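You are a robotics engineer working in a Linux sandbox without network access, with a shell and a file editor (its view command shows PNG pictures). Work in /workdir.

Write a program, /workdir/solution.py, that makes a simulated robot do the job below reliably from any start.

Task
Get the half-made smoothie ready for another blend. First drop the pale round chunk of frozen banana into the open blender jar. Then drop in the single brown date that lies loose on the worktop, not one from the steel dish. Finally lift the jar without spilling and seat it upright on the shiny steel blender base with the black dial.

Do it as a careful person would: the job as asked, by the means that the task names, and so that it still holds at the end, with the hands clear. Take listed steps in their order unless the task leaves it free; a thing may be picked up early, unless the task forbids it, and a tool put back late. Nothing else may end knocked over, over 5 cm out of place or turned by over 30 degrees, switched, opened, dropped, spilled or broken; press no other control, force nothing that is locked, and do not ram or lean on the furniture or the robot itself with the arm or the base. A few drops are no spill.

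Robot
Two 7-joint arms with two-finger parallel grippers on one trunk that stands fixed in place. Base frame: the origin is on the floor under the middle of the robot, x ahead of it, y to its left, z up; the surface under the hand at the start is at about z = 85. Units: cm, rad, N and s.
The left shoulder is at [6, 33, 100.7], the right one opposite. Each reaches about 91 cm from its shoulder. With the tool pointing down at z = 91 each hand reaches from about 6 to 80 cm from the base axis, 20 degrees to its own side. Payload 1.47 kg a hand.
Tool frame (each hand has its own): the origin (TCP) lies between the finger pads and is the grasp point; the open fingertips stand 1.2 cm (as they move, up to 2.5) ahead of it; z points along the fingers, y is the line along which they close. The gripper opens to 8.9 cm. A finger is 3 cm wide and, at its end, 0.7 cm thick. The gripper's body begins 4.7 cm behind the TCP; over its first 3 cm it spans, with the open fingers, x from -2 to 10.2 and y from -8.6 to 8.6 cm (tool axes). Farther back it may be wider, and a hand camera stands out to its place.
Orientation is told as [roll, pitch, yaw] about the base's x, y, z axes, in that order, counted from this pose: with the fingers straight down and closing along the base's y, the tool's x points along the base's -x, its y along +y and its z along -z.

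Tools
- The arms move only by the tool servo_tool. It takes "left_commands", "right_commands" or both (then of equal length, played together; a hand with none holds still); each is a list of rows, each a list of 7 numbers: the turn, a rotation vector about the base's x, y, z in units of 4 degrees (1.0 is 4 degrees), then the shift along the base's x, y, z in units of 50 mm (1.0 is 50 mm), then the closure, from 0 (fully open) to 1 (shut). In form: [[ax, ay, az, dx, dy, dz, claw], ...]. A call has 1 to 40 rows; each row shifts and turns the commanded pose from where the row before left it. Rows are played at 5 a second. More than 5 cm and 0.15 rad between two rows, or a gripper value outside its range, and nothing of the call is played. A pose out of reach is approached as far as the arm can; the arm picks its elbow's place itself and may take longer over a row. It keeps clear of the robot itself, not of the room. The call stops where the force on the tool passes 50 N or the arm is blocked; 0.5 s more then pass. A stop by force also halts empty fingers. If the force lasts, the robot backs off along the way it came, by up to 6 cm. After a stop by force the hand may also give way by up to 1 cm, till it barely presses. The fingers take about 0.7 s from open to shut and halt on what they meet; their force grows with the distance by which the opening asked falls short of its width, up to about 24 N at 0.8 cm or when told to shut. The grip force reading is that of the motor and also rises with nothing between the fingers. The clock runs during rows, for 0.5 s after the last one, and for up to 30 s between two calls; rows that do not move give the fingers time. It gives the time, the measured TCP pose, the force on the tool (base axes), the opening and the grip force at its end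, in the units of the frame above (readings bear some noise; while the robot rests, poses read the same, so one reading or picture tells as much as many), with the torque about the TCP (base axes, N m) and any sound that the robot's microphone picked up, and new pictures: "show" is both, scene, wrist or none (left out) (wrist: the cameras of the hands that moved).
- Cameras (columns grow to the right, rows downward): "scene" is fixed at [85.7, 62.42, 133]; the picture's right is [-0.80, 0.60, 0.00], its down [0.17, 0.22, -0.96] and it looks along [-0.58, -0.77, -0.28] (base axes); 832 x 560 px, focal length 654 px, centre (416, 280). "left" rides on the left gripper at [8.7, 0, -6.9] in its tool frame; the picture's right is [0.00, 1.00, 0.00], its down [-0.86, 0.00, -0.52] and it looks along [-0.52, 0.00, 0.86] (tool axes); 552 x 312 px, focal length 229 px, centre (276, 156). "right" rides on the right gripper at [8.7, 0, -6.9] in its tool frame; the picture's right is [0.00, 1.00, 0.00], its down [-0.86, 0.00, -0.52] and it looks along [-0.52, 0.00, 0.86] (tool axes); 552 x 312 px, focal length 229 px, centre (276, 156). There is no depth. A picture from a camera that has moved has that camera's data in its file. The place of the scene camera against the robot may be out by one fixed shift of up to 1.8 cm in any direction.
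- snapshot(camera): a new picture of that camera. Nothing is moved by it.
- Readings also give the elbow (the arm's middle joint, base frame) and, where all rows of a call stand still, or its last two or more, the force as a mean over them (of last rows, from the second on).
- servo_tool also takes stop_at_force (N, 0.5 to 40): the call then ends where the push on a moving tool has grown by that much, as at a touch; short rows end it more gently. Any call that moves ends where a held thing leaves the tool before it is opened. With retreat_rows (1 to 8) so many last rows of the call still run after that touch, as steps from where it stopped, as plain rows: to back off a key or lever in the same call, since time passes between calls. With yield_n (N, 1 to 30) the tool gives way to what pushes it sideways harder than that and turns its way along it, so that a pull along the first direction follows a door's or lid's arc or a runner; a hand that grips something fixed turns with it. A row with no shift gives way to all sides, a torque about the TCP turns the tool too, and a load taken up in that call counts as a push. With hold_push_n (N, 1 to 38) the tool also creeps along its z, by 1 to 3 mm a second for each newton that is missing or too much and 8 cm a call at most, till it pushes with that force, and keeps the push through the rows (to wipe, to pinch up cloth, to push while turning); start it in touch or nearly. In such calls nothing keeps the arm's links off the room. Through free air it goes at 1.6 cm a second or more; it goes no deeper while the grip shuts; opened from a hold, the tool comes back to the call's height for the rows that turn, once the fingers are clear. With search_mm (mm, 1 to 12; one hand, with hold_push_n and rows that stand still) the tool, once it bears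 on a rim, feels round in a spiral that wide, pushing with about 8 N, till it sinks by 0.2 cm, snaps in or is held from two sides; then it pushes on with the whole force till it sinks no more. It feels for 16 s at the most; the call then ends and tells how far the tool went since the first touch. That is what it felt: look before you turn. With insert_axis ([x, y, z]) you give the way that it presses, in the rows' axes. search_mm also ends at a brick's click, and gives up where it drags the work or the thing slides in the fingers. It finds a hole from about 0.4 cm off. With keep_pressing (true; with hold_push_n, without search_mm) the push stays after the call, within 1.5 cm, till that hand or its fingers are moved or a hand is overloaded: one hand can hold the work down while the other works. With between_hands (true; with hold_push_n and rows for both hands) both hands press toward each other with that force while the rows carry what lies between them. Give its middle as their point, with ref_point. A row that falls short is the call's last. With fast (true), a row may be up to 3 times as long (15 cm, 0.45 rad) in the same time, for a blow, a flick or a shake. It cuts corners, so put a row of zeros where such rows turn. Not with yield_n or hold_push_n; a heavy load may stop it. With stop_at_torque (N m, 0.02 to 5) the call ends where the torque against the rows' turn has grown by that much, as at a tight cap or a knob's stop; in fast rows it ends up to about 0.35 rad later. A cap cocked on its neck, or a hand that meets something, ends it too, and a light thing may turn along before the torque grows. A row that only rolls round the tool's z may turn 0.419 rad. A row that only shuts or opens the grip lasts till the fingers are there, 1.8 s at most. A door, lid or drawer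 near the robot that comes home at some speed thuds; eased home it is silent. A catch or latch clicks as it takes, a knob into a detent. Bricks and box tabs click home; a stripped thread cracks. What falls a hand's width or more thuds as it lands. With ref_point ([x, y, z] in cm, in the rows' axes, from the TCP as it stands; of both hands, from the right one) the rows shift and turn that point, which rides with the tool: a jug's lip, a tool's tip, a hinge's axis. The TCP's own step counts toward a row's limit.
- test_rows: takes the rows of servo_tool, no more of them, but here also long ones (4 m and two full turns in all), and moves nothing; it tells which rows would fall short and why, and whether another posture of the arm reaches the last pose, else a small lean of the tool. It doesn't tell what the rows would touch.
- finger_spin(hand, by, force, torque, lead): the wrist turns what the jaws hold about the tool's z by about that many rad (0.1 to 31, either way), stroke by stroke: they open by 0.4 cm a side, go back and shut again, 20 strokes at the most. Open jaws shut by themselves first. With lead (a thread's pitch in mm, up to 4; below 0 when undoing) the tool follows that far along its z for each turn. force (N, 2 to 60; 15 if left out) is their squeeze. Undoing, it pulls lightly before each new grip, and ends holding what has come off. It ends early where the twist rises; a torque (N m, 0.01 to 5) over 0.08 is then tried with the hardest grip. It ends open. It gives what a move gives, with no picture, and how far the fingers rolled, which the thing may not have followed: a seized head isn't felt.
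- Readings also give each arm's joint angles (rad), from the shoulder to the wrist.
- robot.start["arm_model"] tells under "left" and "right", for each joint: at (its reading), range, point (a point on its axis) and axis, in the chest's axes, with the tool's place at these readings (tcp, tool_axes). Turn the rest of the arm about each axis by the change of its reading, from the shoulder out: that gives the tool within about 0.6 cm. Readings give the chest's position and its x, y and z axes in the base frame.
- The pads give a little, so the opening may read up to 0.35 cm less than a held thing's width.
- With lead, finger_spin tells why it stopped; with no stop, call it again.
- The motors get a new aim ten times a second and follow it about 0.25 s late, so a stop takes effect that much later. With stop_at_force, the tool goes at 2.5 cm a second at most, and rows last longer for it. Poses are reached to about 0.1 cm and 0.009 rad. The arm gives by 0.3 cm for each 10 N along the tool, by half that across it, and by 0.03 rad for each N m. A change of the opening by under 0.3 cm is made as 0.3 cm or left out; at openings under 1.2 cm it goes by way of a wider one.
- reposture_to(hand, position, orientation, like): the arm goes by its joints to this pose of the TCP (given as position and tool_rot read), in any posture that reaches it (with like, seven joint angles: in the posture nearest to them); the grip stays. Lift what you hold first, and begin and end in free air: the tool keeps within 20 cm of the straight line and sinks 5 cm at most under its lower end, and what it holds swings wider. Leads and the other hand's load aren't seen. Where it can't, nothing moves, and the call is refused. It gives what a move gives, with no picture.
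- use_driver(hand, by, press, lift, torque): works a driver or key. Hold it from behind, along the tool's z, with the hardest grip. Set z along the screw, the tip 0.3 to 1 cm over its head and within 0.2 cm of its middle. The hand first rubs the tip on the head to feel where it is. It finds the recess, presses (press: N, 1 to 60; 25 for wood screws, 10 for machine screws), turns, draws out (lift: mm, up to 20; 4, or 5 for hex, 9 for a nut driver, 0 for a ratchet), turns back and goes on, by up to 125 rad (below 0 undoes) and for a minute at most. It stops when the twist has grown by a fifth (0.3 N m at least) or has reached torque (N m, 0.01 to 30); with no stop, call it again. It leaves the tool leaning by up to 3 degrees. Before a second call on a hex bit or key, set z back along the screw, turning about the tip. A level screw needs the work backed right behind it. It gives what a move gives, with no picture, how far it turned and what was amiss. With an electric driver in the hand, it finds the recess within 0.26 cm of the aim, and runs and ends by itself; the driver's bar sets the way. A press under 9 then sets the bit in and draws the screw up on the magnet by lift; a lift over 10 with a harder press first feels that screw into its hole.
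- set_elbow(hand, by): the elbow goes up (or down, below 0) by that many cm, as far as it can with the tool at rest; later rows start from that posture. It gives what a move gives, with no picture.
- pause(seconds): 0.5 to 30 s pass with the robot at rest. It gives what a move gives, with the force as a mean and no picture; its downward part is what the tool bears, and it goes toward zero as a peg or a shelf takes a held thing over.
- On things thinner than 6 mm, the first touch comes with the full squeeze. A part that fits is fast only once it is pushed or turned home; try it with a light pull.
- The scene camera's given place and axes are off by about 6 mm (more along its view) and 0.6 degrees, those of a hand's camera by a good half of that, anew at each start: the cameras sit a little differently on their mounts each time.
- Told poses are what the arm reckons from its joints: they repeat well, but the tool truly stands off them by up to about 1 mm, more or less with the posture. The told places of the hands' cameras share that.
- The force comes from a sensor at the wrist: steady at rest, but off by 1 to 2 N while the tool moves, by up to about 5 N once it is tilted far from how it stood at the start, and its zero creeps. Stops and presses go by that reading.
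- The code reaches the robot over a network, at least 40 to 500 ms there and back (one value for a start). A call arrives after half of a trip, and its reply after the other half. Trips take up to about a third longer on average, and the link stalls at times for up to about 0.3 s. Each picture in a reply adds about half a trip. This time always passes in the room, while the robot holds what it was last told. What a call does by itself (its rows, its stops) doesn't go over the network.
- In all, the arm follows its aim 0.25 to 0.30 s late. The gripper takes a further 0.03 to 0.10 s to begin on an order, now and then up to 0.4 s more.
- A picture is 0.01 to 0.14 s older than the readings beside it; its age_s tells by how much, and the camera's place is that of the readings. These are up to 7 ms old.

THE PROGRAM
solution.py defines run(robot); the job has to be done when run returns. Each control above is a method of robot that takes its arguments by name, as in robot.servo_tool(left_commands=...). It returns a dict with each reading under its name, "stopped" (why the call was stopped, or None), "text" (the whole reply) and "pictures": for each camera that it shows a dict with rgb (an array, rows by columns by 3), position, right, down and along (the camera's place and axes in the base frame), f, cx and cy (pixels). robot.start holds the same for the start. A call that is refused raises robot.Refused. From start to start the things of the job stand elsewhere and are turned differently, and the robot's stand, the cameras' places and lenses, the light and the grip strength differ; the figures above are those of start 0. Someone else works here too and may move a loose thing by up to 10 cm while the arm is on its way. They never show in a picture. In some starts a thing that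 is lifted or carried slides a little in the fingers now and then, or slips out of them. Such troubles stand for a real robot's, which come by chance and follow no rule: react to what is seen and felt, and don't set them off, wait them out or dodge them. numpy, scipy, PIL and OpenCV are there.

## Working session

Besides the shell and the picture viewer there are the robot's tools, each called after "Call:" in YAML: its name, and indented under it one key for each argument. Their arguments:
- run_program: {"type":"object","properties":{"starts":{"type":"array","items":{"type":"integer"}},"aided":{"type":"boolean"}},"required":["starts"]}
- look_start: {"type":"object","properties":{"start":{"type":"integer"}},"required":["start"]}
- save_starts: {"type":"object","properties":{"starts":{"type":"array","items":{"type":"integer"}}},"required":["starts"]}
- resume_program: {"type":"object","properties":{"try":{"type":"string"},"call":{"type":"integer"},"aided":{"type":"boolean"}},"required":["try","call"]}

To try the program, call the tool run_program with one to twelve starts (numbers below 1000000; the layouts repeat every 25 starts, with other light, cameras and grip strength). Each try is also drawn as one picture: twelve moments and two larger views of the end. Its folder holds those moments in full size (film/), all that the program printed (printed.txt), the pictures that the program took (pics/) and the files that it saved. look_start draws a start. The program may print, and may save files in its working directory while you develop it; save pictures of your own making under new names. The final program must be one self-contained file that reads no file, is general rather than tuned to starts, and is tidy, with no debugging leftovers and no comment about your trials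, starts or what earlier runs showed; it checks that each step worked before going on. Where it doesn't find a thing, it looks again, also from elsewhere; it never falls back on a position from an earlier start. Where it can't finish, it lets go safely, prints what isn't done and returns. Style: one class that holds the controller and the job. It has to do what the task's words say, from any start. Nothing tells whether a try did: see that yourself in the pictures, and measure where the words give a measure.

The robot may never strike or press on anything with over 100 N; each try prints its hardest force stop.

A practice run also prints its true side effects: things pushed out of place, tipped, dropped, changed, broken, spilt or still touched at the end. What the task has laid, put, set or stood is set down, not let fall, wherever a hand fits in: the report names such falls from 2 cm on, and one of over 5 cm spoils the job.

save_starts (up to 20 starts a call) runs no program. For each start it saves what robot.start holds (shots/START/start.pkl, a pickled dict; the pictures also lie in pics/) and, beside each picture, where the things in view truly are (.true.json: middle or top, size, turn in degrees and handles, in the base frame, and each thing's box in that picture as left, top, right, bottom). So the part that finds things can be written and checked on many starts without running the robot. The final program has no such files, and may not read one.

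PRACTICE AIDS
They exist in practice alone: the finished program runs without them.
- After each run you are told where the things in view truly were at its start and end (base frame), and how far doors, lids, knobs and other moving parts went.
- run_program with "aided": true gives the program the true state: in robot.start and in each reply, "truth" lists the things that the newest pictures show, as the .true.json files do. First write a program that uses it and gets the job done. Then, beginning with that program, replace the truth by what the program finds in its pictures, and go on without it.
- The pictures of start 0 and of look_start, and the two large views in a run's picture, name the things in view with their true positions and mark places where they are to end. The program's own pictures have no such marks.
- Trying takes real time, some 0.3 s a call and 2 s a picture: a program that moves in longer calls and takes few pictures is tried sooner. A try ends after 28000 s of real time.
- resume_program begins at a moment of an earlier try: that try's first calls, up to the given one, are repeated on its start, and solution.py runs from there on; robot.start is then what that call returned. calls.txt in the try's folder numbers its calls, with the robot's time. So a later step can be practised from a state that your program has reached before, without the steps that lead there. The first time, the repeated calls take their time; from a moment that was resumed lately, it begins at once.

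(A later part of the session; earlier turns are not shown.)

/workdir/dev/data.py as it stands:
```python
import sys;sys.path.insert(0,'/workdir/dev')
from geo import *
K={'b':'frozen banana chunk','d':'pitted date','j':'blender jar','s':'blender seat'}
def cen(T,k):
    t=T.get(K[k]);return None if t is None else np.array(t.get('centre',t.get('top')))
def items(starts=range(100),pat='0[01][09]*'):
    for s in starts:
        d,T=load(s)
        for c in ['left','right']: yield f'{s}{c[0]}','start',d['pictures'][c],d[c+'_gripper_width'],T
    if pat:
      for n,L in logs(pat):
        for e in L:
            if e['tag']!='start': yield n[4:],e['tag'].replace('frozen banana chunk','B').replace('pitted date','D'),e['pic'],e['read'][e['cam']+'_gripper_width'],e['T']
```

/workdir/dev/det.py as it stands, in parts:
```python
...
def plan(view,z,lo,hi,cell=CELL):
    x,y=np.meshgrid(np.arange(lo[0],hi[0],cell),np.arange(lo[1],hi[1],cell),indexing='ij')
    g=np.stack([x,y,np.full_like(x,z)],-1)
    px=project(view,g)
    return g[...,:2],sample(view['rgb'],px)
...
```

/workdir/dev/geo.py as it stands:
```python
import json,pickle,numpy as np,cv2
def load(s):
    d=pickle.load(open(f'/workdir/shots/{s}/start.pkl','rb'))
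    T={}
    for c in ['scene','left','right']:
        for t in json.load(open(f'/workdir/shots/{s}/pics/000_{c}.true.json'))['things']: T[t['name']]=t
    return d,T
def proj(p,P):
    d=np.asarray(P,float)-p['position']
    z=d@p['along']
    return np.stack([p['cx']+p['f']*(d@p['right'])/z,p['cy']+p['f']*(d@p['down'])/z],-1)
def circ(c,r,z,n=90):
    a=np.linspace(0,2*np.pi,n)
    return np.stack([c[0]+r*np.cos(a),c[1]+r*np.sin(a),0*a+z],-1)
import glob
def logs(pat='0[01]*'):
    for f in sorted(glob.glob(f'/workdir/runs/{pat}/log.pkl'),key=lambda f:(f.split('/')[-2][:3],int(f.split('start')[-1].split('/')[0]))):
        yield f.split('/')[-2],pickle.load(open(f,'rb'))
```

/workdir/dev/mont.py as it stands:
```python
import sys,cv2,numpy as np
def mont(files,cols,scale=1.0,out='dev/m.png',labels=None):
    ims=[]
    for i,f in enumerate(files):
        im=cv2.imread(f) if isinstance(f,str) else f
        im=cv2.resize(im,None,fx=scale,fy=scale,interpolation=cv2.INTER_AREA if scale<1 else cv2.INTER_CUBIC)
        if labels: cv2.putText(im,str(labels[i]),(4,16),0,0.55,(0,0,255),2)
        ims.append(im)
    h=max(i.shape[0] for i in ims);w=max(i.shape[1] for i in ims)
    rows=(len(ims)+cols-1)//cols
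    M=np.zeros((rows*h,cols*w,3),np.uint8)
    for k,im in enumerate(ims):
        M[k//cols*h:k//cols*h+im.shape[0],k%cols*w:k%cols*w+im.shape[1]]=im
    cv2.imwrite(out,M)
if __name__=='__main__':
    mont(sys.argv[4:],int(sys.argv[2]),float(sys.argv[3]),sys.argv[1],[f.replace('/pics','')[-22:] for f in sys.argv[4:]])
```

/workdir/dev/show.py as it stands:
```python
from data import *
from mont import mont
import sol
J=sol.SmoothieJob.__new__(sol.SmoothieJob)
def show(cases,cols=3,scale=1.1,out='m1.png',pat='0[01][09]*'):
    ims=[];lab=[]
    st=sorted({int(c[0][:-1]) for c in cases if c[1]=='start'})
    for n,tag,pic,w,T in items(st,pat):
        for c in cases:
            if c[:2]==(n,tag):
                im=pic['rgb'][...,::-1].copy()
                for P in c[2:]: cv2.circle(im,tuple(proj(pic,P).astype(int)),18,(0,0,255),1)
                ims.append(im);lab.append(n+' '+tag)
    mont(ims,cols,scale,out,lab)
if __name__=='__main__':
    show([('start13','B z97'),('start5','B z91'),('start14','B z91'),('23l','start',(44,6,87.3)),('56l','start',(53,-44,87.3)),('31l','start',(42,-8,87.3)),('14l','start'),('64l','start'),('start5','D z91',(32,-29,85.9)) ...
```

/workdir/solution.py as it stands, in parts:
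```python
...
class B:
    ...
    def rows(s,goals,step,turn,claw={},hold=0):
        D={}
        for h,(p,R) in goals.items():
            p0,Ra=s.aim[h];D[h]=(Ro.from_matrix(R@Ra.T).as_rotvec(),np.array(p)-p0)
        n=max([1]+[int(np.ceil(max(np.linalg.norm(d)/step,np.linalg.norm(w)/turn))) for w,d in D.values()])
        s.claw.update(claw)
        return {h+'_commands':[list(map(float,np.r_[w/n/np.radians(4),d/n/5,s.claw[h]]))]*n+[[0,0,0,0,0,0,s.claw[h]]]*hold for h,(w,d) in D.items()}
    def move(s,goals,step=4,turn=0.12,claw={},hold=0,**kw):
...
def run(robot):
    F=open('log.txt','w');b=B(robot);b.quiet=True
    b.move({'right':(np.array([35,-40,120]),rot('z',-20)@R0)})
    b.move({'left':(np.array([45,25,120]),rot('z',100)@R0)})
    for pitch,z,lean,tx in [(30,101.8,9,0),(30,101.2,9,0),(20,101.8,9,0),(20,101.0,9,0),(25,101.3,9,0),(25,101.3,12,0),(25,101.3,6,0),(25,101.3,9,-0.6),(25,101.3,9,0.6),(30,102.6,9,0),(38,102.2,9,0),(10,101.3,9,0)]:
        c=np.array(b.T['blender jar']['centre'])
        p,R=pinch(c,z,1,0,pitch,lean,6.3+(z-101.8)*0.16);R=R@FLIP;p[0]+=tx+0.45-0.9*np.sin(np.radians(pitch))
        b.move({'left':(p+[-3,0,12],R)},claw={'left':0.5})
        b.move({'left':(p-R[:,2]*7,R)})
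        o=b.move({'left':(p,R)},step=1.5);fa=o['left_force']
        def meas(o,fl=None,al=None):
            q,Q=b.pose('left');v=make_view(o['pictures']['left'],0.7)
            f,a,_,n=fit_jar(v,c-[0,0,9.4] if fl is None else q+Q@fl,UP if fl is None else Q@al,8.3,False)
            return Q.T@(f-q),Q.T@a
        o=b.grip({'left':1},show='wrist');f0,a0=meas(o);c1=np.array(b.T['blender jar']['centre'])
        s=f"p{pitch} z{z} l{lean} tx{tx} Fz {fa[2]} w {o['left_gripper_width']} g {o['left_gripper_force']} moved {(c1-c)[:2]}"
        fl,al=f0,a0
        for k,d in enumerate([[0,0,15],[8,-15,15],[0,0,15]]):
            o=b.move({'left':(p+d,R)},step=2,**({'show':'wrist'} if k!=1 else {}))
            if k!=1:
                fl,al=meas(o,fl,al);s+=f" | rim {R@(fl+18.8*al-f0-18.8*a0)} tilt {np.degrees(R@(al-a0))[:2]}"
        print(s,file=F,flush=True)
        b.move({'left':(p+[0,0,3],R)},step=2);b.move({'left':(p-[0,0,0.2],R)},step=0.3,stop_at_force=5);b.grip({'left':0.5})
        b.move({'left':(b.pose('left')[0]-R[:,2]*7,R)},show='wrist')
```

View /workdir/dev/m1.png

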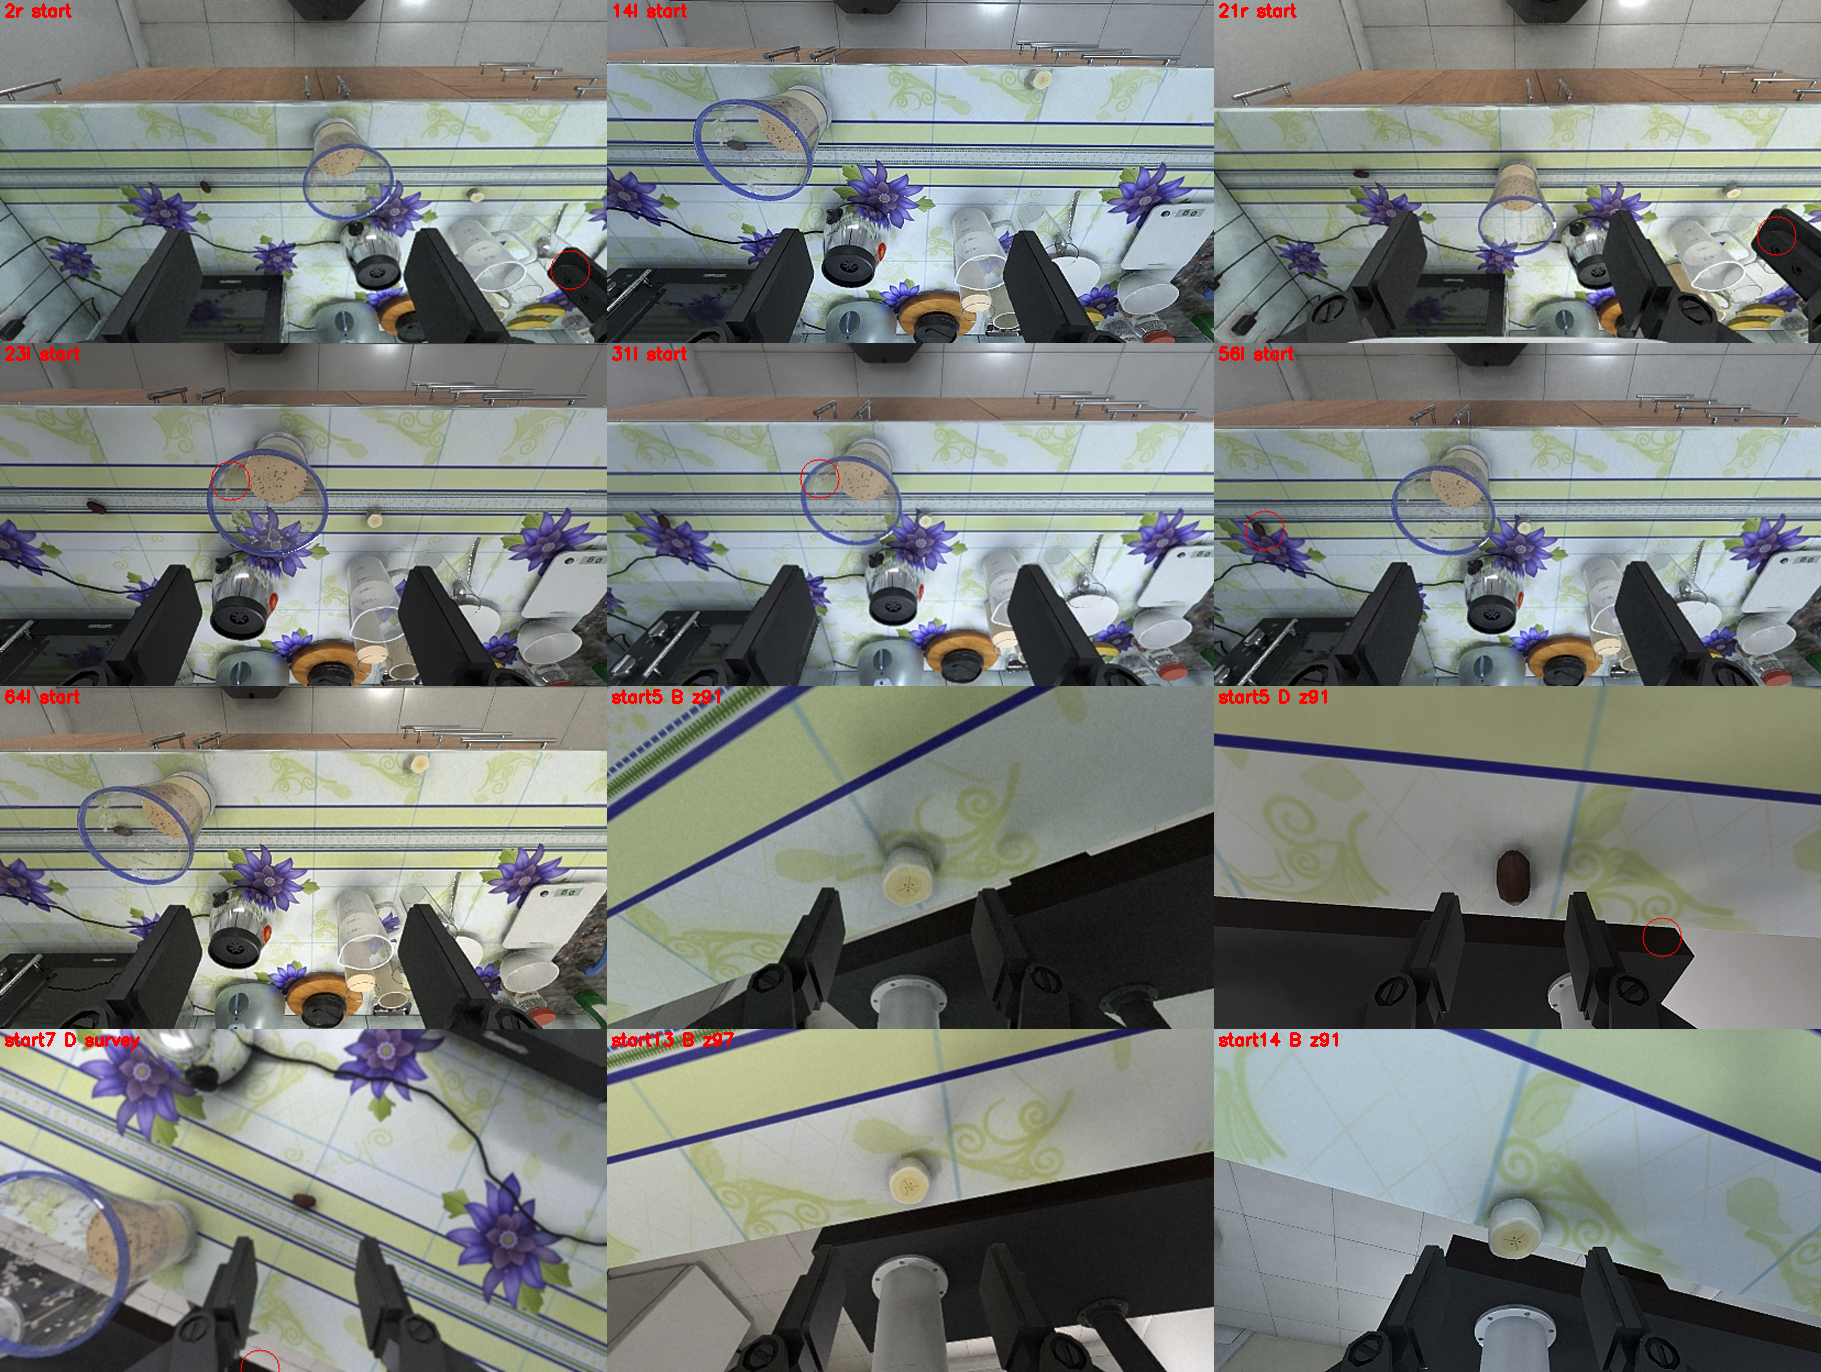

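```bash
cd /workdir/dev; cat > a.py <<'E'
from data import *
from scipy.spatial.transform import Rotation as Ro
np.set_printoptions(precision=1,suppress=True,linewidth=170)
for n,L in logs('0[01][09]*'):
    out=n[4:]
    for k,pre in (('b','frozen banana chunk'),('d','pitted date'),('j','jar')):
        r=[]
        for e in L:
            if e['tag'] in [pre+' '+t for t in ('held','lifted','overjar','injar','lift3','lift','over','aligned')]:
                c=e['cam'];R=Ro.from_euler('xyz',e['read'][c+'_tool_rot']).as_matrix()
                r.append(R.T@(cen(e['T'],k)-e['read'][c+'_position']))
        r=np.array(r);out+=f'  {k} {np.linalg.norm(np.diff(r,axis=0),axis=1)}'
    print(out)
E
python3 a.py; grep -c survey ../runs/0[01][09]*/log.txt | tr '\n' ' '; grep "date" ../runs/010_start15/log.txt | cut -c1-140 | head -30
```

```text
start1  b [0.1 0.1 0.1]  d [0.  0.2 0.1]  j [0.2 0.5 0.1 0. ]
start2  b [0.1 0.3 0.1]  d [0.  0.2 0.1]  j [0.1 0.1 0.1 0.1]
start3  b [0.1 0.2 0.1]  d [0.1 0.1 0.1]  j [0.1 0.1 0.5 0.1]
start4  b [0.1 0.1 0.1]  d [0.1 0.1 0.1]  j [0.1 0.  0.1 0. ]
start5  b [0.1 0.1 0. ]  d [0.  0.1 0.1]  j [0.1 0.1 0.  0.1]
start6  b [0.  0.1 0. ]  d [0.1 0.1 0.1]  j [0.1 0.1 0.1 0.1]
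start7  b [0.1 0.1 0.1]  d [0.1 0.  0.1]  j [0.1 0.1 1.3 0.1 0.1 0.1 0. ]
start8  b [0.1 0.2 0.1]  d [0.1 0.1 0.1]  j [0.6 0.1 0.8 0.  0.1 0.  0.1]
start9  b [0.1 0.1 0.1]  d [0.1 0.1 0.1]  j [0.  0.1 0.1 0.1]
start10  b [0.1 0.1 0.1]  d [0.1 0.2 0.1]  j [2.5 1.6 0.  0.1]
start11  b [0.1 0.1 0.1]  d [0.1 0.1 0.1]  j [0.  0.1 0.1 0.1]
start12  b [0.  0.1 0.1]  d [0.  0.  0.1]  j [0.1 0.  0.1 0.1]
start13  b [0.2 0.1 0.1]  d [0.1 0.1 0.1]  j [0.1 0.1 0.1 0.1]
start14  b [0.1 0.  0.1]  d [0.1 0.1 0.1]  j [0.1 0.1 0.7 0.1]
start15  b [0.  0.1 0.1]  d [22.3 24.3 24.3 24.2 24.2]  j [0.1 0.1 0.  0.1]
start16  b [0.1 0.1 0.1]  d [0.  0.1 0. ]  j [0.3 0.1 0.1 0.  0.1 0.1 0.1]
../runs/009_start1/log.txt:2 ../runs/009_start2/log.txt:2 ../runs/009_start3/log.txt:2 ../runs/009_start4/log.txt:2 ../runs/010_start10/log.txt:2 ../runs/010_start11/log.txt:2 ../runs/010_start12/log.txt:2 ../runs/010_start13/log.txt:2 ../runs/010_start14/log.txt:2 ../runs/010_start15/log.txt:4 ../runs/010_start16/log.txt:2 ../runs/010_start5/log.txt:2 ../runs/010_start6/log.txt:2 ../runs/010_start7/log.txt:2 ../runs/010_start8/log.txt:2 ../runs/010_start9/log.txt:2 28.2 pitted date survey [45.57, -27.12, 119.85] Fz 0.0 w 5.0 0.1   
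29.2 pitted date z110 [45.56, -27.13, 119.85] Fz -0.1 w 5.0 0.0   
30.9 pitted date z97 [45.53, -27.14, 106.85] Fz 0.1 w 5.0 0.1   
32.1 pitted date z91 [45.53, -27.14, 100.84] Fz -0.1 w 5.0 0.1   
33.2 pitted date z87.75 [45.52, -27.17, 97.64] Fz 0.1 w 5.0 0.0   
35.2 pitted date held [45.53, -27.19, 97.66] Fz 0.1 w 0.0 19.7   
37.7 pitted date lifted [45.54, -27.23, 119.94] Fz 0.1 w 0.0 19.1   
39.5 pitted date survey [41.87, -28.85, 119.91] Fz 0.1 w 5.0 0.0   
41.2 pitted date z110 [45.55, -27.16, 117.87] Fz -0.3 w 5.0 0.0   
43.0 pitted date z97 [45.52, -27.14, 104.94] Fz 0.0 w 5.0 0.0   
44.3 pitted date z91 [45.52, -27.22, 98.89] Fz -0.1 w 5.05 0.0   
45.4 pitted date z87.75 [45.59, -27.15, 95.65] Fz 0.1 w 5.0 0.1   
47.4 pitted date held [45.55, -27.2, 95.67] Fz 0.1 w 0.0 21.6   
49.9 pitted date lifted [45.55, -27.13, 119.95] Fz -0.2 w 0.0 21.1   
51.7 pitted date survey [41.93, -28.88, 119.83] Fz -0.1 w 4.95 0.0   
53.6 pitted date z110 [45.5, -27.14, 117.86] Fz 0.1 w 4.95 0.0   
55.4 pitted date z97 [45.49, -27.14, 104.86] Fz 0.2 w 4.95 0.0   
56.5 pitted date z91 [45.51, -27.17, 98.89] Fz 0.1 w 4.95 0.0   
57.7 pitted date z87.75 [45.55, -27.22, 95.62] Fz 0.0 w 4.95 0.0   
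59.6 pitted date held [45.55, -27.19, 95.67] Fz 0.0 w 0.0 20.8   
62.2 pitted date lifted [45.54, -27.15, 119.93] Fz 0.0 w 0.0 21.0   
64.4 pitted date park [30.53, -48.89, 123.84] Fz 0.2 w 0.0 20.8   
```

```bash
cd /workdir; grep -h " jar " runs/010_start10/log.txt | grep -v "chunk\|pitted" | sed 's/banana \[[^]]*\] tilt [0-9]* yaw [-0-9.]*//; s/date \[[^]]*\] tilt [0-9]* yaw [-0-9.]*//' | cut -c1-220; echo; grep -h " jar " runs/010_start14/log.txt | grep -v "chunk\|pitted" | sed 's/banana \[[^]]*\] tilt [0-9]* yaw [-0-9.]*//; s/date \[[^]]*\] tilt [0-9]* yaw [-0-9.]*//' | cut -c1-220
```

```text
65.9 jar hover [48.01, 12.22, 113.69] Fz 0.7 w 4.45 0.1   
67.2 jar pre [46.73, 13.1, 107.24] Fz 0.4 w 4.45 0.2   
69.1 jar at [50.02, 12.18, 101.65] Fz 0.4 w 4.45 0.1   
71.2 jar held [50.03, 12.16, 101.64] Fz 0.7 w 0.68 27.9     
72.7 jar lift3 [49.99, 12.24, 104.66] Fz -7.0 w 1.12 21.8   jar [50.0, 7.2, 95.2] tilt 11 yaw 166.0   
75.1 jar lift [50.0, 12.21, 118.65] Fz -6.9 w 0.68 27.5   jar [50.3, 5.9, 110.0] tilt 1 yaw 170.0   
79.2 jar over [73.31, 13.13, 117.14] Fz -7.3 w 0.68 27.8   jar [73.6, 6.8, 108.5] tilt 1 yaw 170.0   
80.4 jar aligned [73.48, 13.29, 116.61] Fz -6.9 w 0.68 27.6   jar [73.7, 6.9, 108.0] tilt 1 yaw 170.0   
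83.0 jar touch [73.5, 13.29, 115.38] Fz -5.4 w 0.65 27.7   jar [73.8, 6.8, 106.8] tilt 1 yaw 170.0  stopped in row 9 (left hand): the force on the tool changed by as much as was asked; the commanded pose now lies on the 
85.9 jar released [73.49, 13.15, 115.29] Fz 0.3 w 4.45 0.1   
87.8 jar left [68.95, 14.46, 122.98] Fz 0.2 w 4.45 0.1   

68.3 jar hover [37.47, 5.87, 113.71] Fz 0.7 w 4.41 0.0   
70.4 jar pre [36.17, 6.65, 107.38] Fz 0.9 w 4.45 0.1   
72.3 jar at [39.43, 5.77, 101.79] Fz 0.7 w 4.45 0.0   
74.4 jar held [39.44, 5.82, 101.76] Fz 0.9 w 0.68 28.0    
76.2 jar lift3 [39.39, 5.84, 104.78] Fz -6.8 w 0.68 28.0   jar [39.8, -0.3, 97.3] tilt 1 yaw 59.0   
78.5 jar lift [39.42, 5.86, 118.7] Fz -6.6 w 0.68 27.6   jar [39.9, -0.3, 111.3] tilt 0 yaw 59.0   
82.4 jar over [68.36, 13.13, 117.1] Fz -6.2 w 0.68 28.4   jar [68.8, 6.8, 109.0] tilt 1 yaw 61.0   
83.6 jar aligned [68.33, 13.28, 116.54] Fz -6.1 w 0.68 27.7   jar [68.8, 7.0, 108.5] tilt 1 yaw 61.0   
86.6 jar touch [68.34, 13.24, 114.85] Fz -4.4 w 0.68 28.0   jar [68.8, 6.9, 106.8] tilt 0 yaw 61.0  stopped in row 11 (left hand): the force on the tool changed by as much as was asked; the commanded pose now lies on the
88.7 jar released [68.35, 13.24, 114.84] Fz 0.6 w 4.45 0.0   
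90.7 jar left [63.86, 14.51, 122.48] Fz 1.0 w 4.45 0.1   
```

```bash
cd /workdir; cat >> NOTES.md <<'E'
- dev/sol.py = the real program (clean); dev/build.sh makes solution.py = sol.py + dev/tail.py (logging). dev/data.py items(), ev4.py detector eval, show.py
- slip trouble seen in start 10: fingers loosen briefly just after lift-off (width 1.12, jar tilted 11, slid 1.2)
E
cat > dev/sol.py <<'E'
"""Drops the banana chunk and the loose date into the blender jar, then seats the jar on its base.

Lengths are in cm. A pose is [x, y, z, roll, pitch, yaw] in the base frame, its angles in degrees,
with the yaw counted on past a half turn so that the wrist is never wound into its stop.
"""
import itertools

import cv2
import numpy as np
from scipy import ndimage
from scipy.optimize import least_squares
from scipy.spatial.transform import Rotation

SIDE = {'left': 1, 'right': -1}
UP = np.array([0.0, 0.0, 1.0])
FULL_OPENING = 8.9
CAMERA_DOWN = 31.0  # the pitch at which a hand camera looks straight down
GUARD = 6.0  # N, ends a move that should meet nothing

TABLE = 85.0
TRAVEL = 112.0  # a hand at this height passes over the jar
WORKTOP = ((22.0, -72.0), (86.0, 76.0))
CELL = 0.25  # grid step of the plan views
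PARK = {hand: np.array([35, 34 * side, 120, 0, 36, 180 * side], float) for hand, side in SIDE.items()}
LOOKOUTS = ((42, 5, 45), (35, 34, 36), (35, -34, 36), (52, 16, 31), (52, -16, 31),
            (32, 10, 31), (32, -10, 31), (48, 50, 31), (48, -50, 31))  # x, y, pitch

SEAT_FLOOR = 97.4
COLLAR_HEIGHT = 1.4
JAR_HEIGHT = 18.8
# Round things, as circles (radius, height over the jar's foot or over the seat's floor).
BAND_OUTSIDE = ((7.11, JAR_HEIGHT), (7.11, 18.08))
BAND_INSIDE = ((6.67, JAR_HEIGHT), (6.70, 18.08))
SMOOTHIE_TOP = ((5.02, 8.3),)
SMOOTHIE_BODY = ((5.3, 0.0), (6.0, 10.0))
JAR_BODY = ((5.0, 0.0), (7.2, JAR_HEIGHT))
COLLAR = ((5.32, COLLAR_HEIGHT), (5.44, -0.8))
BASE_BODY = ((9.5, -12.4), (9.5, -5.0), (6.0, COLLAR_HEIGHT))

# Length, width and the height at which each is seen.
FOOD = {'banana': (2.9, 2.7, 2.3), 'date': (3.5, 2.0, 0.9)}
FOOD_OPENING = 6.0
# The hand as boxes in the tool frame: fingers, linkage, body, the box at its back, camera.
HAND_BOXES = (((-1.5, -4.2, -4.0), (1.5, 4.2, 2.5)), ((-2.0, -7.4, -8.0), (2.0, 7.4, -4.0)),
              ((-4.0, -5.2, -26.0), (4.0, 5.2, -4.7)), ((-5.7, -3.0, -12.7), (0.0, 3.0, -9.0)),
              ((3.0, -2.5, -11.0), (10.5, 2.5, -5.5)))

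# The left hand pinches the jar's wall, its fingers leaning as the wall does.
PINCH_OFFSET = np.array([-0.45, 6.3, 16.8])
PINCH_ANGLES = np.array([10.4, 29.6, 185.2])
PINCH_OPENING = 4.4


class SmoothieJob:
    """The controller of both arms, what it sees with the hand cameras, and the job itself."""

    def __init__(self, robot):
        self.robot = robot
        self.reading = robot.start
        self.opening = dict.fromkeys(SIDE, FULL_OPENING)
        self.aim = {hand: self.start_pose(hand) for hand in SIDE}
        self.views = {}  # each hand's newest picture, the newest last
        self.jar = None  # where the jar's foot stands on the worktop
        self.seat = None  # the middle of the seat's floor
        self.grasp = None  # where the food in the hand was taken: (hand, pose)
        self.held = None  # the held jar's foot and axis, in the tool frame
        self.upright = UP  # a standing jar's axis, as the left camera measures it
        self.height_error = 0.0  # by how much too high that camera sees the jar

    # Geometry

    @staticmethod
    def axes(pose):
        """The tool's x, y and z as columns."""
        return Rotation.from_euler('xyz', pose[3:], degrees=True).as_matrix() * [-1, 1, -1]

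    @staticmethod
    def bearing(hand, point):
        """The direction from the hand's shoulder to a point."""
        return np.degrees(np.arctan2(point[1] - 33 * SIDE[hand], point[0] - 6))

    @staticmethod
    def ring(radius, count):
        turn = np.linspace(0, 2 * np.pi, count, endpoint=False)
        return radius * np.stack([np.cos(turn), np.sin(turn)], -1)

    @staticmethod
    def apart(a, b):
        """The level distance between two places."""
        return float(np.linalg.norm(np.subtract(a[:2], b[:2])))

    @staticmethod
    def shifted(pose, shift):
        return pose + np.r_[shift, 0, 0, 0]

    def backed(self, pose, distance):
        """The pose, drawn back along the fingers."""
        return self.shifted(pose, -distance * self.axes(pose)[:, 2])

    def above(self, hand, point, height, short):
        """A pose over a point, or short of it toward the shoulder, with the camera looking down."""
        bearing = self.bearing(hand, point)
        way = np.array([np.cos(np.radians(bearing)), np.sin(np.radians(bearing))])
        return np.r_[point[:2] - short * way, height, 0, CAMERA_DOWN, bearing + 180 * SIDE[hand]]

    # Arms

    def start_pose(self, hand):
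        position = self.reading[hand + '_position']
        roll, pitch, yaw = np.degrees(self.reading[hand + '_tool_rot'])
        mid_range = yaw - SIDE[hand] * np.degrees(self.reading[hand + '_joint angles'][6])
        yaw += 360 * round((self.bearing(hand, position) + 180 * SIDE[hand] - mid_range) / 360)
        return np.r_[position, roll, pitch, yaw]

    def pose(self, hand, near=None):
        """The measured pose, its yaw counted as that of the aim."""
        near = self.aim[hand] if near is None else near
        angles = np.degrees(self.reading[hand + '_tool_rot'])
        return np.r_[self.reading[hand + '_position'], angles + 360 * np.round((near[3:] - angles) / 360)]

    def width(self, hand):
        return self.reading[hand + '_gripper_width']

    def rows(self, hand, start, goal, step, turn):
        change = goal - start
        count = int(np.ceil(max(1, np.linalg.norm(change[:3]) / step, np.abs(change[3:]).sum() / turn)))
        poses = np.linspace(start, goal, count + 1)
        turns = Rotation.from_euler('xyz', poses[:, 3:], degrees=True)
        closure = 1 - self.opening[hand] / FULL_OPENING
        return np.c_[(turns[1:] * turns[:-1].inv()).as_rotvec() / np.radians(4),
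                     np.diff(poses[:, :3], axis=0) / 5, np.full(count, closure)].tolist()

    def servo(self, hand, rows, look, **options):
        if look:
            options['show'] = 'wrist'
        self.reading = self.robot.servo_tool(**{hand + '_commands': rows}, **options)
        if look:
            self.views.pop(hand, None)
            self.views[hand] = self.make_view(self.reading['pictures'][hand], self.width(hand))

    def move(self, hand, goal, step=4.0, turn=8.0, touch=None, look=True):
        """Moves in a straight line, and tells whether the hand got there."""
        options = {'stop_at_force': touch} if touch else {}
        rows = self.rows(hand, self.aim[hand], goal, step, turn)
        for first in range(0, len(rows), 40):
            self.servo(hand, rows[first:first + 40], look, **options)
            if self.reading['stopped']:
                break
        miss = np.abs(self.pose(hand, goal) - goal)
        if not self.reading['stopped'] and miss[:3].max() < 0.8 and miss[3:].max() < 3:
            self.aim[hand] = goal.copy()
            return True
        self.aim[hand] = self.pose(hand, (self.aim[hand] + goal) / 2)
        return False

    def in_reach(self, hand, goals):
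        way = [self.aim[hand], *goals]
        rows = [row for start, goal in zip(way, way[1:]) for row in self.rows(hand, start, goal, 12, 25)]
        return 'every row is in reach' in self.robot.test_rows(**{hand + '_commands': rows})['text']

    def grip(self, hand, opening, look=False):
        self.opening[hand] = opening
        self.servo(hand, [[0] * 6 + [1 - opening / FULL_OPENING]] * 5, look)

    def travel(self, hand, goal):
        """Goes to a pose high over the worktop, with the other hand out of the way."""
        other = 'right' if hand == 'left' else 'left'
        if np.abs(self.aim[other] - PARK[other]).max() > 5:
            self.go_over(other, PARK[other])
        return self.go_over(hand, goal)

    def go_over(self, hand, goal):
        rise = TRAVEL - self.aim[hand][2]
        if rise > 3:
            self.move(hand, self.shifted(self.aim[hand], rise * UP), look=False)
        return self.move(hand, goal)

    # Pictures

    @staticmethod
    def project(view, points):
        local = (np.asarray(points) - view['position']) @ view['axes']
        return view['centre'] + view['f'] * local[..., :2] / np.maximum(local[..., 2:], 1e-3)

    @staticmethod
    def sample(image, pixels):
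        pixels = pixels.astype(np.float32)
        return cv2.remap(image, pixels[..., 0], pixels[..., 1], cv2.INTER_LINEAR, borderValue=(np.nan,) * 4)

    def blank(self, image, view, points):
        """Marks what a convex body covers in a picture as unseen."""
        pixels = np.clip(self.project(view, points), -4000, 4000).astype(np.int32)
        cv2.fillConvexPoly(image, cv2.convexHull(pixels), (np.nan,) * 3)

    def make_view(self, picture, opening):
        """A hand camera's picture, balanced to the white of the cloth, without the fingers."""
        rgb = picture['rgb'].astype(np.float32)
        pixels = np.minimum(rgb[::3, ::3].reshape(-1, 3) + 1, 255)
        level = pixels[:, 1] * pixels[:, 2] * (pixels.max(1) < 253)
        rgb /= np.median(pixels[level >= np.percentile(level, 78)], axis=0)
        view = dict(rgb=rgb, f=picture['f'], centre=np.array([picture['cx'], picture['cy']]) - 0.5,
                    position=np.array(picture['position']),
                    axes=np.array([picture['right'], picture['down'], picture['along']]).T)
        mount = dict(view, position=np.array([8.7, 0, -6.9]),
                     axes=np.array([[0, 1, 0], [-0.856, 0, -0.517], [-0.517, 0, 0.856]]).T)
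        tip = np.interp(opening, [0, 3.2, 4.5, 6, FULL_OPENING], [2.5, 2.46, 2.35, 2.09, 1.2])
        finger = ((1.9, 1.5, (-0.4, 3.0)), (2.0, 2.2, (2.5, 4.0)), (2.0, 4.0, (4.0, 6.5)))
        for side, (half_width, thickness, span) in itertools.product((1, -1), finger):
            corners = itertools.product((-half_width, half_width), (-0.3, thickness), span)
            self.blank(rgb, mount, [(x, side * (opening / 2 + y), tip - back) for x, y, back in corners])
        return view

    @staticmethod
    def blueness(rgb):
        return rgb[..., 2] - (rgb[..., 0] + rgb[..., 1]) / 2

    @staticmethod
    def warmth(rgb, blue_weight=0.4):
        """Above zero for cream and brown; below it for the cloth's greens and purples."""
        return np.minimum(rgb[..., 0] - rgb[..., 1], blue_weight * (rgb[..., 0] - rgb[..., 2]))

    # Spotting things in plan views

    def plan_view(self, view, rgb, height):
        """The places of a level grid over the worktop, and the logarithm of the colours seen there."""
        (x0, y0), (x1, y1) = WORKTOP
        x, y = np.mgrid[x0:x1:CELL, y0:y1:CELL]
        places = np.stack([x, y, np.full_like(x, height)], -1)
        return places[..., :2], np.log(self.sample(rgb, self.project(view, places)) + 0.04)

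    @staticmethod
    def smooth(plan, radius):
        """The mean over a square about each cell; unseen cells count as zero."""
        return ndimage.uniform_filter(np.nan_to_num(plan), 2 * round(radius / CELL) + 1)

    def around(self, plan, radius, count):
        """For each cell, the values at points on a circle about it."""
        margin = int(radius / CELL) + 1
        padded = np.pad(plan, margin, constant_values=np.nan)
        corners = np.round(self.ring(radius / CELL, count)).astype(int) + margin
        return np.stack([padded[i:i + plan.shape[0], j:j + plan.shape[1]] for i, j in corners])

    @staticmethod
    def vote(values):
        """The mean of the seen values, lowered where too few are seen."""
        return np.nansum(values, 0) / np.maximum(np.isfinite(values).sum(0), 0.65 * len(values))

    def summit(self, places, scores):
        """The middle of the highest peak, and its score."""
        best = places.reshape(-1, 2)[scores.argmax()]
        top = (scores >= scores.max() - 0.1) & (np.linalg.norm(places - best, axis=-1) < 2.5)
        return scores.max(), places[top].mean(0), 0.0

    def spot_rim(self, view):
        """A thin blue ring of the size of the jar's rim."""
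        places, rgb = self.plan_view(view, view['rgb'], TABLE + JAR_HEIGHT - 0.35)
        blue = self.blueness(rgb)
        band = np.fmax.reduce([self.around(blue, radius, 36) for radius in (6.6, 6.9, 7.2)])
        beside = np.maximum(self.around(blue, 5.9, 36), self.around(blue, 7.9, 36))
        return self.summit(places, self.vote(np.clip((band - beside - 0.04) / 0.2, -0.3, 1)))

    def spot_collar(self, view):
        """A black disc of the size of the base's collar, amid colourless steel."""
        places, rgb = self.plan_view(view, view['rgb'], SEAT_FLOOR + COLLAR_HEIGHT - 0.5)
        light = rgb.max(-1)
        inner, outer = self.around(light, 3.2, 24), self.around(light, 4.4, 24)
        black = self.vote(np.clip((-0.6 - np.maximum(inner, outer)) / 0.4, -1, 1))
        beside = np.maximum(self.around(light, 6.2, 24), self.around(light, 7.2, 24))
        edge = self.vote(np.clip((beside - outer - 0.3) / 0.5, -0.7, 1))
        orange = self.vote(np.clip((self.around(self.warmth(rgb), 6.6, 24) - 0.05) / 0.1, 0, 1))
        return self.summit(places, np.maximum(black, 0) * edge - orange)

    def spot_food(self, view, name):
        """A lone warm-coloured patch of the right size: pale for the banana, dark for the date."""
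        length, breadth, height = FOOD[name]
        rgb = view['rgb'].copy()
        for foot, circles in ((self.jar, SMOOTHIE_BODY), (self.seat, BASE_BODY)):
            self.blank(rgb, view, [foot + np.r_[point, z] for radius, z in circles for point in self.ring(radius, 16)])
        places, rgb = self.plan_view(view, rgb, TABLE + height)
        light = rgb[..., :2].mean(-1)
        if name == 'banana':
            likeness = self.warmth(rgb) / 0.07 * np.clip((light + 1.1) / 0.4, 0, 1)
        else:
            likeness = self.warmth(rgb, 1.0) / 0.25 * np.clip((-0.5 - light) / 0.4, 0, 1)
        likeness = self.smooth(np.maximum(likeness, 0), 0.25)
        core = self.smooth(likeness, 0.3 * breadth)
        lone = (core - np.sort(self.around(likeness, 3.2, 12), axis=0)[-5]) * (places[..., 0] < self.seat[0])
        lone = np.nan_to_num(lone)
        best = (0.0, None, 0.0)
        for peak in map(tuple, np.argwhere((lone > 0.25) & (lone == ndimage.maximum_filter(lone, 13)))):
            labels, _ = ndimage.label(np.maximum(likeness, core) > core[peak] - 0.55 * lone[peak])
            patch = places[labels == labels[peak]]
            if len(patch) < 12:
                continue
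            spread, directions = np.linalg.eigh(np.cov(patch.T))
            misfit = np.log(np.maximum(4 * np.sqrt(np.abs(spread)), 0.1) / [breadth, length])
            score = min(lone[peak], 1) * np.exp(-np.sum((misfit / 0.45) ** 4))
            if score > best[0]:
                best = (score, patch.mean(0), np.degrees(np.arctan2(directions[1, 1], directions[0, 1])))
        return best

    def spot(self, view, name):
        """Where a thing is, as [x, y, heading], or None."""
        if name in FOOD:
            score, place, heading = self.spot_food(view, name)
        else:
            score, place, heading = self.spot_rim(view) if name == 'jar' else self.spot_collar(view)
        return np.r_[place, heading] if score > 0.5 else None

    # Measuring round things by their edges

    @staticmethod
    def off_edge(view, pixels, foot, axis, circles, merge):
        """By how many pixels points lie outside the union (np.min) or the overlap (np.max) of circles."""
        local = (pixels - view['centre']) / view['f']
        rays = np.c_[local, np.ones(len(local))] @ view['axes'].T
        gaps = []
        for radius, height in circles:
            centre = foot + height * axis - view['position']
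            depth = (centre @ axis) / (rays @ axis)
            gaps.append((np.linalg.norm(rays * depth[:, None] - centre, axis=1) - radius) * view['f'] / depth)
        return merge(gaps, axis=0)

    def edge_points(self, view, image, foot, axis, circles, merge, least, reach):
        """The pixels near an expected outline at which the image falls most steeply outward."""
        across = np.cross([0, 1, 0], axis)
        across /= np.linalg.norm(across)
        outward = self.ring(1, 120) @ [across, np.cross(axis, across)]
        radius, height = circles[0]
        circle = foot + height * axis + radius * outward
        pixels = self.project(view, circle)
        tangent = np.roll(pixels, 1, 0) - np.roll(pixels, -1, 0)
        tangent /= np.linalg.norm(tangent, axis=1, keepdims=True)
        normal = tangent[:, ::-1] * [1, -1]
        normal *= np.sign(np.sum(normal * (self.project(view, circle + 0.1 * outward) - pixels), 1, keepdims=True))
        for _ in range(2):
            pixels = pixels - normal * self.off_edge(view, pixels, foot, axis, circles, merge)[:, None]
        steps = np.arange(-reach - 2, reach + 2.01, 0.5)
        lines = pixels[:, None] + steps[:, None] * normal[:, None]
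        profile = np.mean([self.sample(image, lines + k * tangent[:, None]) for k in (-1.5, 0, 1.5)], axis=0)
        fall = np.nan_to_num(-ndimage.gaussian_filter1d(profile, 1.6, axis=1, order=1, truncate=2.6), nan=-1)
        index = np.argmax(fall[:, 4:-4], axis=1) + 4
        before, peak, after = (fall[np.arange(len(index)), index + k] for k in (-1, 0, 1))
        sharp = (peak > least) & (np.minimum(before, after) > 0) & (peak >= np.maximum(before, after))
        offset = steps[index] + 0.25 * (after - before) / np.maximum(2 * peak - before - after, 1e-9)
        return (pixels + offset[:, None] * normal)[sharp]

    def fit_outlines(self, view, outlines, place, guess, stiffness, reaches):
        """Fits outlines (image, circles, merge, least fall) to a picture.

        place turns the unknowns into a foot and an axis. Gives these, and how many edge points
        lie on the least supported outline.
        """
        def gaps(unknowns):
            return [self.off_edge(view, pixels, *place(unknowns), circles, merge)
                    for pixels, (_, circles, merge, _) in zip(edges, outlines)]

        fit = guess
        for reach in reaches:
            edges = [self.edge_points(view, image, *place(fit), *rest, reach) for image, *rest in outlines]
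            fit = least_squares(lambda unknowns: np.concatenate(gaps(unknowns) + [(unknowns - guess) * stiffness]),
                                fit, loss='cauchy', f_scale=max(0.6, reach / 5), max_nfev=30).x
        return *place(fit), min(np.sum(np.abs(gap) < 1) for gap in gaps(fit))

    def fit_seat(self, view, seat):
        outlines = [(-view['rgb'].mean(-1), COLLAR, np.min, 0.015)]
        seat, _, support = self.fit_outlines(view, outlines, lambda foot: (foot, UP), seat, [0, 0, 1], (12, 4, 2))
        return seat if support > 50 else None

    def fit_jar(self, view, foot, axis):
        """The jar's foot and axis, from the edges of its blue band and of the smoothie, or None."""
        def place(unknowns):
            tilted = np.r_[unknowns[3:], 1] / np.linalg.norm(np.r_[unknowns[3:], 1])
            return unknowns[:3] - JAR_HEIGHT * tilted, tilted

        blue = self.blueness(view['rgb'])
        outlines = [(blue, BAND_OUTSIDE, np.min, 0.012), (-blue, BAND_INSIDE, np.max, 0.012),
                    (self.warmth(view['rgb']), SMOOTHIE_TOP, np.min, 0.003)]
        expected = np.r_[foot + JAR_HEIGHT * axis, axis[:2] / axis[2]]
        for sunk, tilt in itertools.product((0, 1.2, 2.4), [(0, 0), *self.ring(0.13, 4)]):
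            guess = expected + np.r_[0, 0, -sunk, tilt]
            *jar, support = self.fit_outlines(view, outlines, place, guess, [0.2, 0.2, 0.2, 3, 3], (16, 8, 3, 2))
            if support >= 22:
                return jar
        return None

    # Looking for things

    def lookouts(self):
        """The newest pictures, and then new ones from all over the worktop."""
        yield from reversed(list(self.views.values()))
        for x, y, pitch in LOOKOUTS:
            hand = self.hand_for((x, y))
            self.travel(hand, np.array([x, y, 121, 0, pitch, 180 * SIDE[hand]], float))
            yield self.views[hand]

    @staticmethod
    def hand_for(place):
        return 'left' if place[1] > 0 else 'right'

    def find(self, name, hand=None):
        """Looks for a thing until a close look from above confirms it. Gives [x, y, heading] or None."""
        for view in self.lookouts():
            guess = self.spot(view, name)
            for _ in range(3):
                if guess is None:
                    break
                looker = hand or self.hand_for(guess)
                self.travel(looker, self.above(looker, guess, TRAVEL + 2, 4))
                found = self.spot(self.views[looker], name)
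                if found is not None and self.apart(found, guess) < 3:
                    return found
                guess = found
        return None

    def locate_jar(self, hand):
        found = self.find('jar', hand)
        if found is None:
            raise RuntimeError('the jar is nowhere to be seen')
        self.jar = np.r_[found[:2], TABLE]

    def notice_jar(self, view):
        """Updates the jar's place if the picture shows it, and tells by how much it changed."""
        found = self.spot(view, 'jar')
        if found is None:
            return None
        change = self.apart(found, self.jar)
        self.jar = np.r_[found[:2], TABLE]
        return change

    def locate_seat(self):
        """Measures the seat from straight above, with the camera turned as it is when the jar is held."""
        for _ in range(3):
            found = self.find('blender base', 'left') if self.seat is None else self.seat
            if found is None:
                break
            self.seat = None
            self.travel('left', np.r_[found[0] - 4, found[1], SEAT_FLOOR + 17, 0, CAMERA_DOWN, 180])
            seen = self.spot(self.views['left'], 'blender base')
            if seen is not None:
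                self.seat = self.fit_seat(self.views['left'], np.r_[seen[:2], SEAT_FLOOR])
            if self.seat is not None and self.apart(self.seat, found) < 2:
                self.seat[2] = SEAT_FLOOR
                return
        raise RuntimeError('the seat of the blender base is nowhere to be seen')

    # Banana and date

    def clearance(self, points):
        """How far points keep from the jar, the base and the crockery that stands left of the base."""
        gaps = [np.maximum.reduce([self.seat[0] - 9 - points[:, 0], self.seat[1] - points[:, 1], points[:, 2] - 104])]
        for foot, circles in ((self.jar, JAR_BODY), (self.seat, BASE_BODY)):
            radii, heights = np.transpose(circles)
            local = points - foot
            beside = np.hypot(local[:, 0], local[:, 1]) - np.interp(local[:, 2], heights, radii)
            gaps.append(np.maximum(beside, local[:, 2] - heights[-1]))
        return np.min(gaps)

    def approach(self, grasp):
        """The poses on the way down to a grasp at which the hand looks again."""
        highest = (TRAVEL - 2 - grasp[2]) / -self.axes(grasp)[2, 2]
        return [self.backed(grasp, distance) for distance in (highest, 11, 4.5)]

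    def plan_grasp(self, hand, name, food):
        """The grasp in reach that keeps clear of other things, stands straightest and suits the shape."""
        outline = np.concatenate([list(itertools.product(*np.linspace(*box, 5).T)) for box in HAND_BOXES])
        swept = np.concatenate([outline - distance * UP for distance in range(0, 18, 3)])
        options = []
        for turn, pitch in itertools.product(range(0, 325, 10), (0, 15, 30, -15)):
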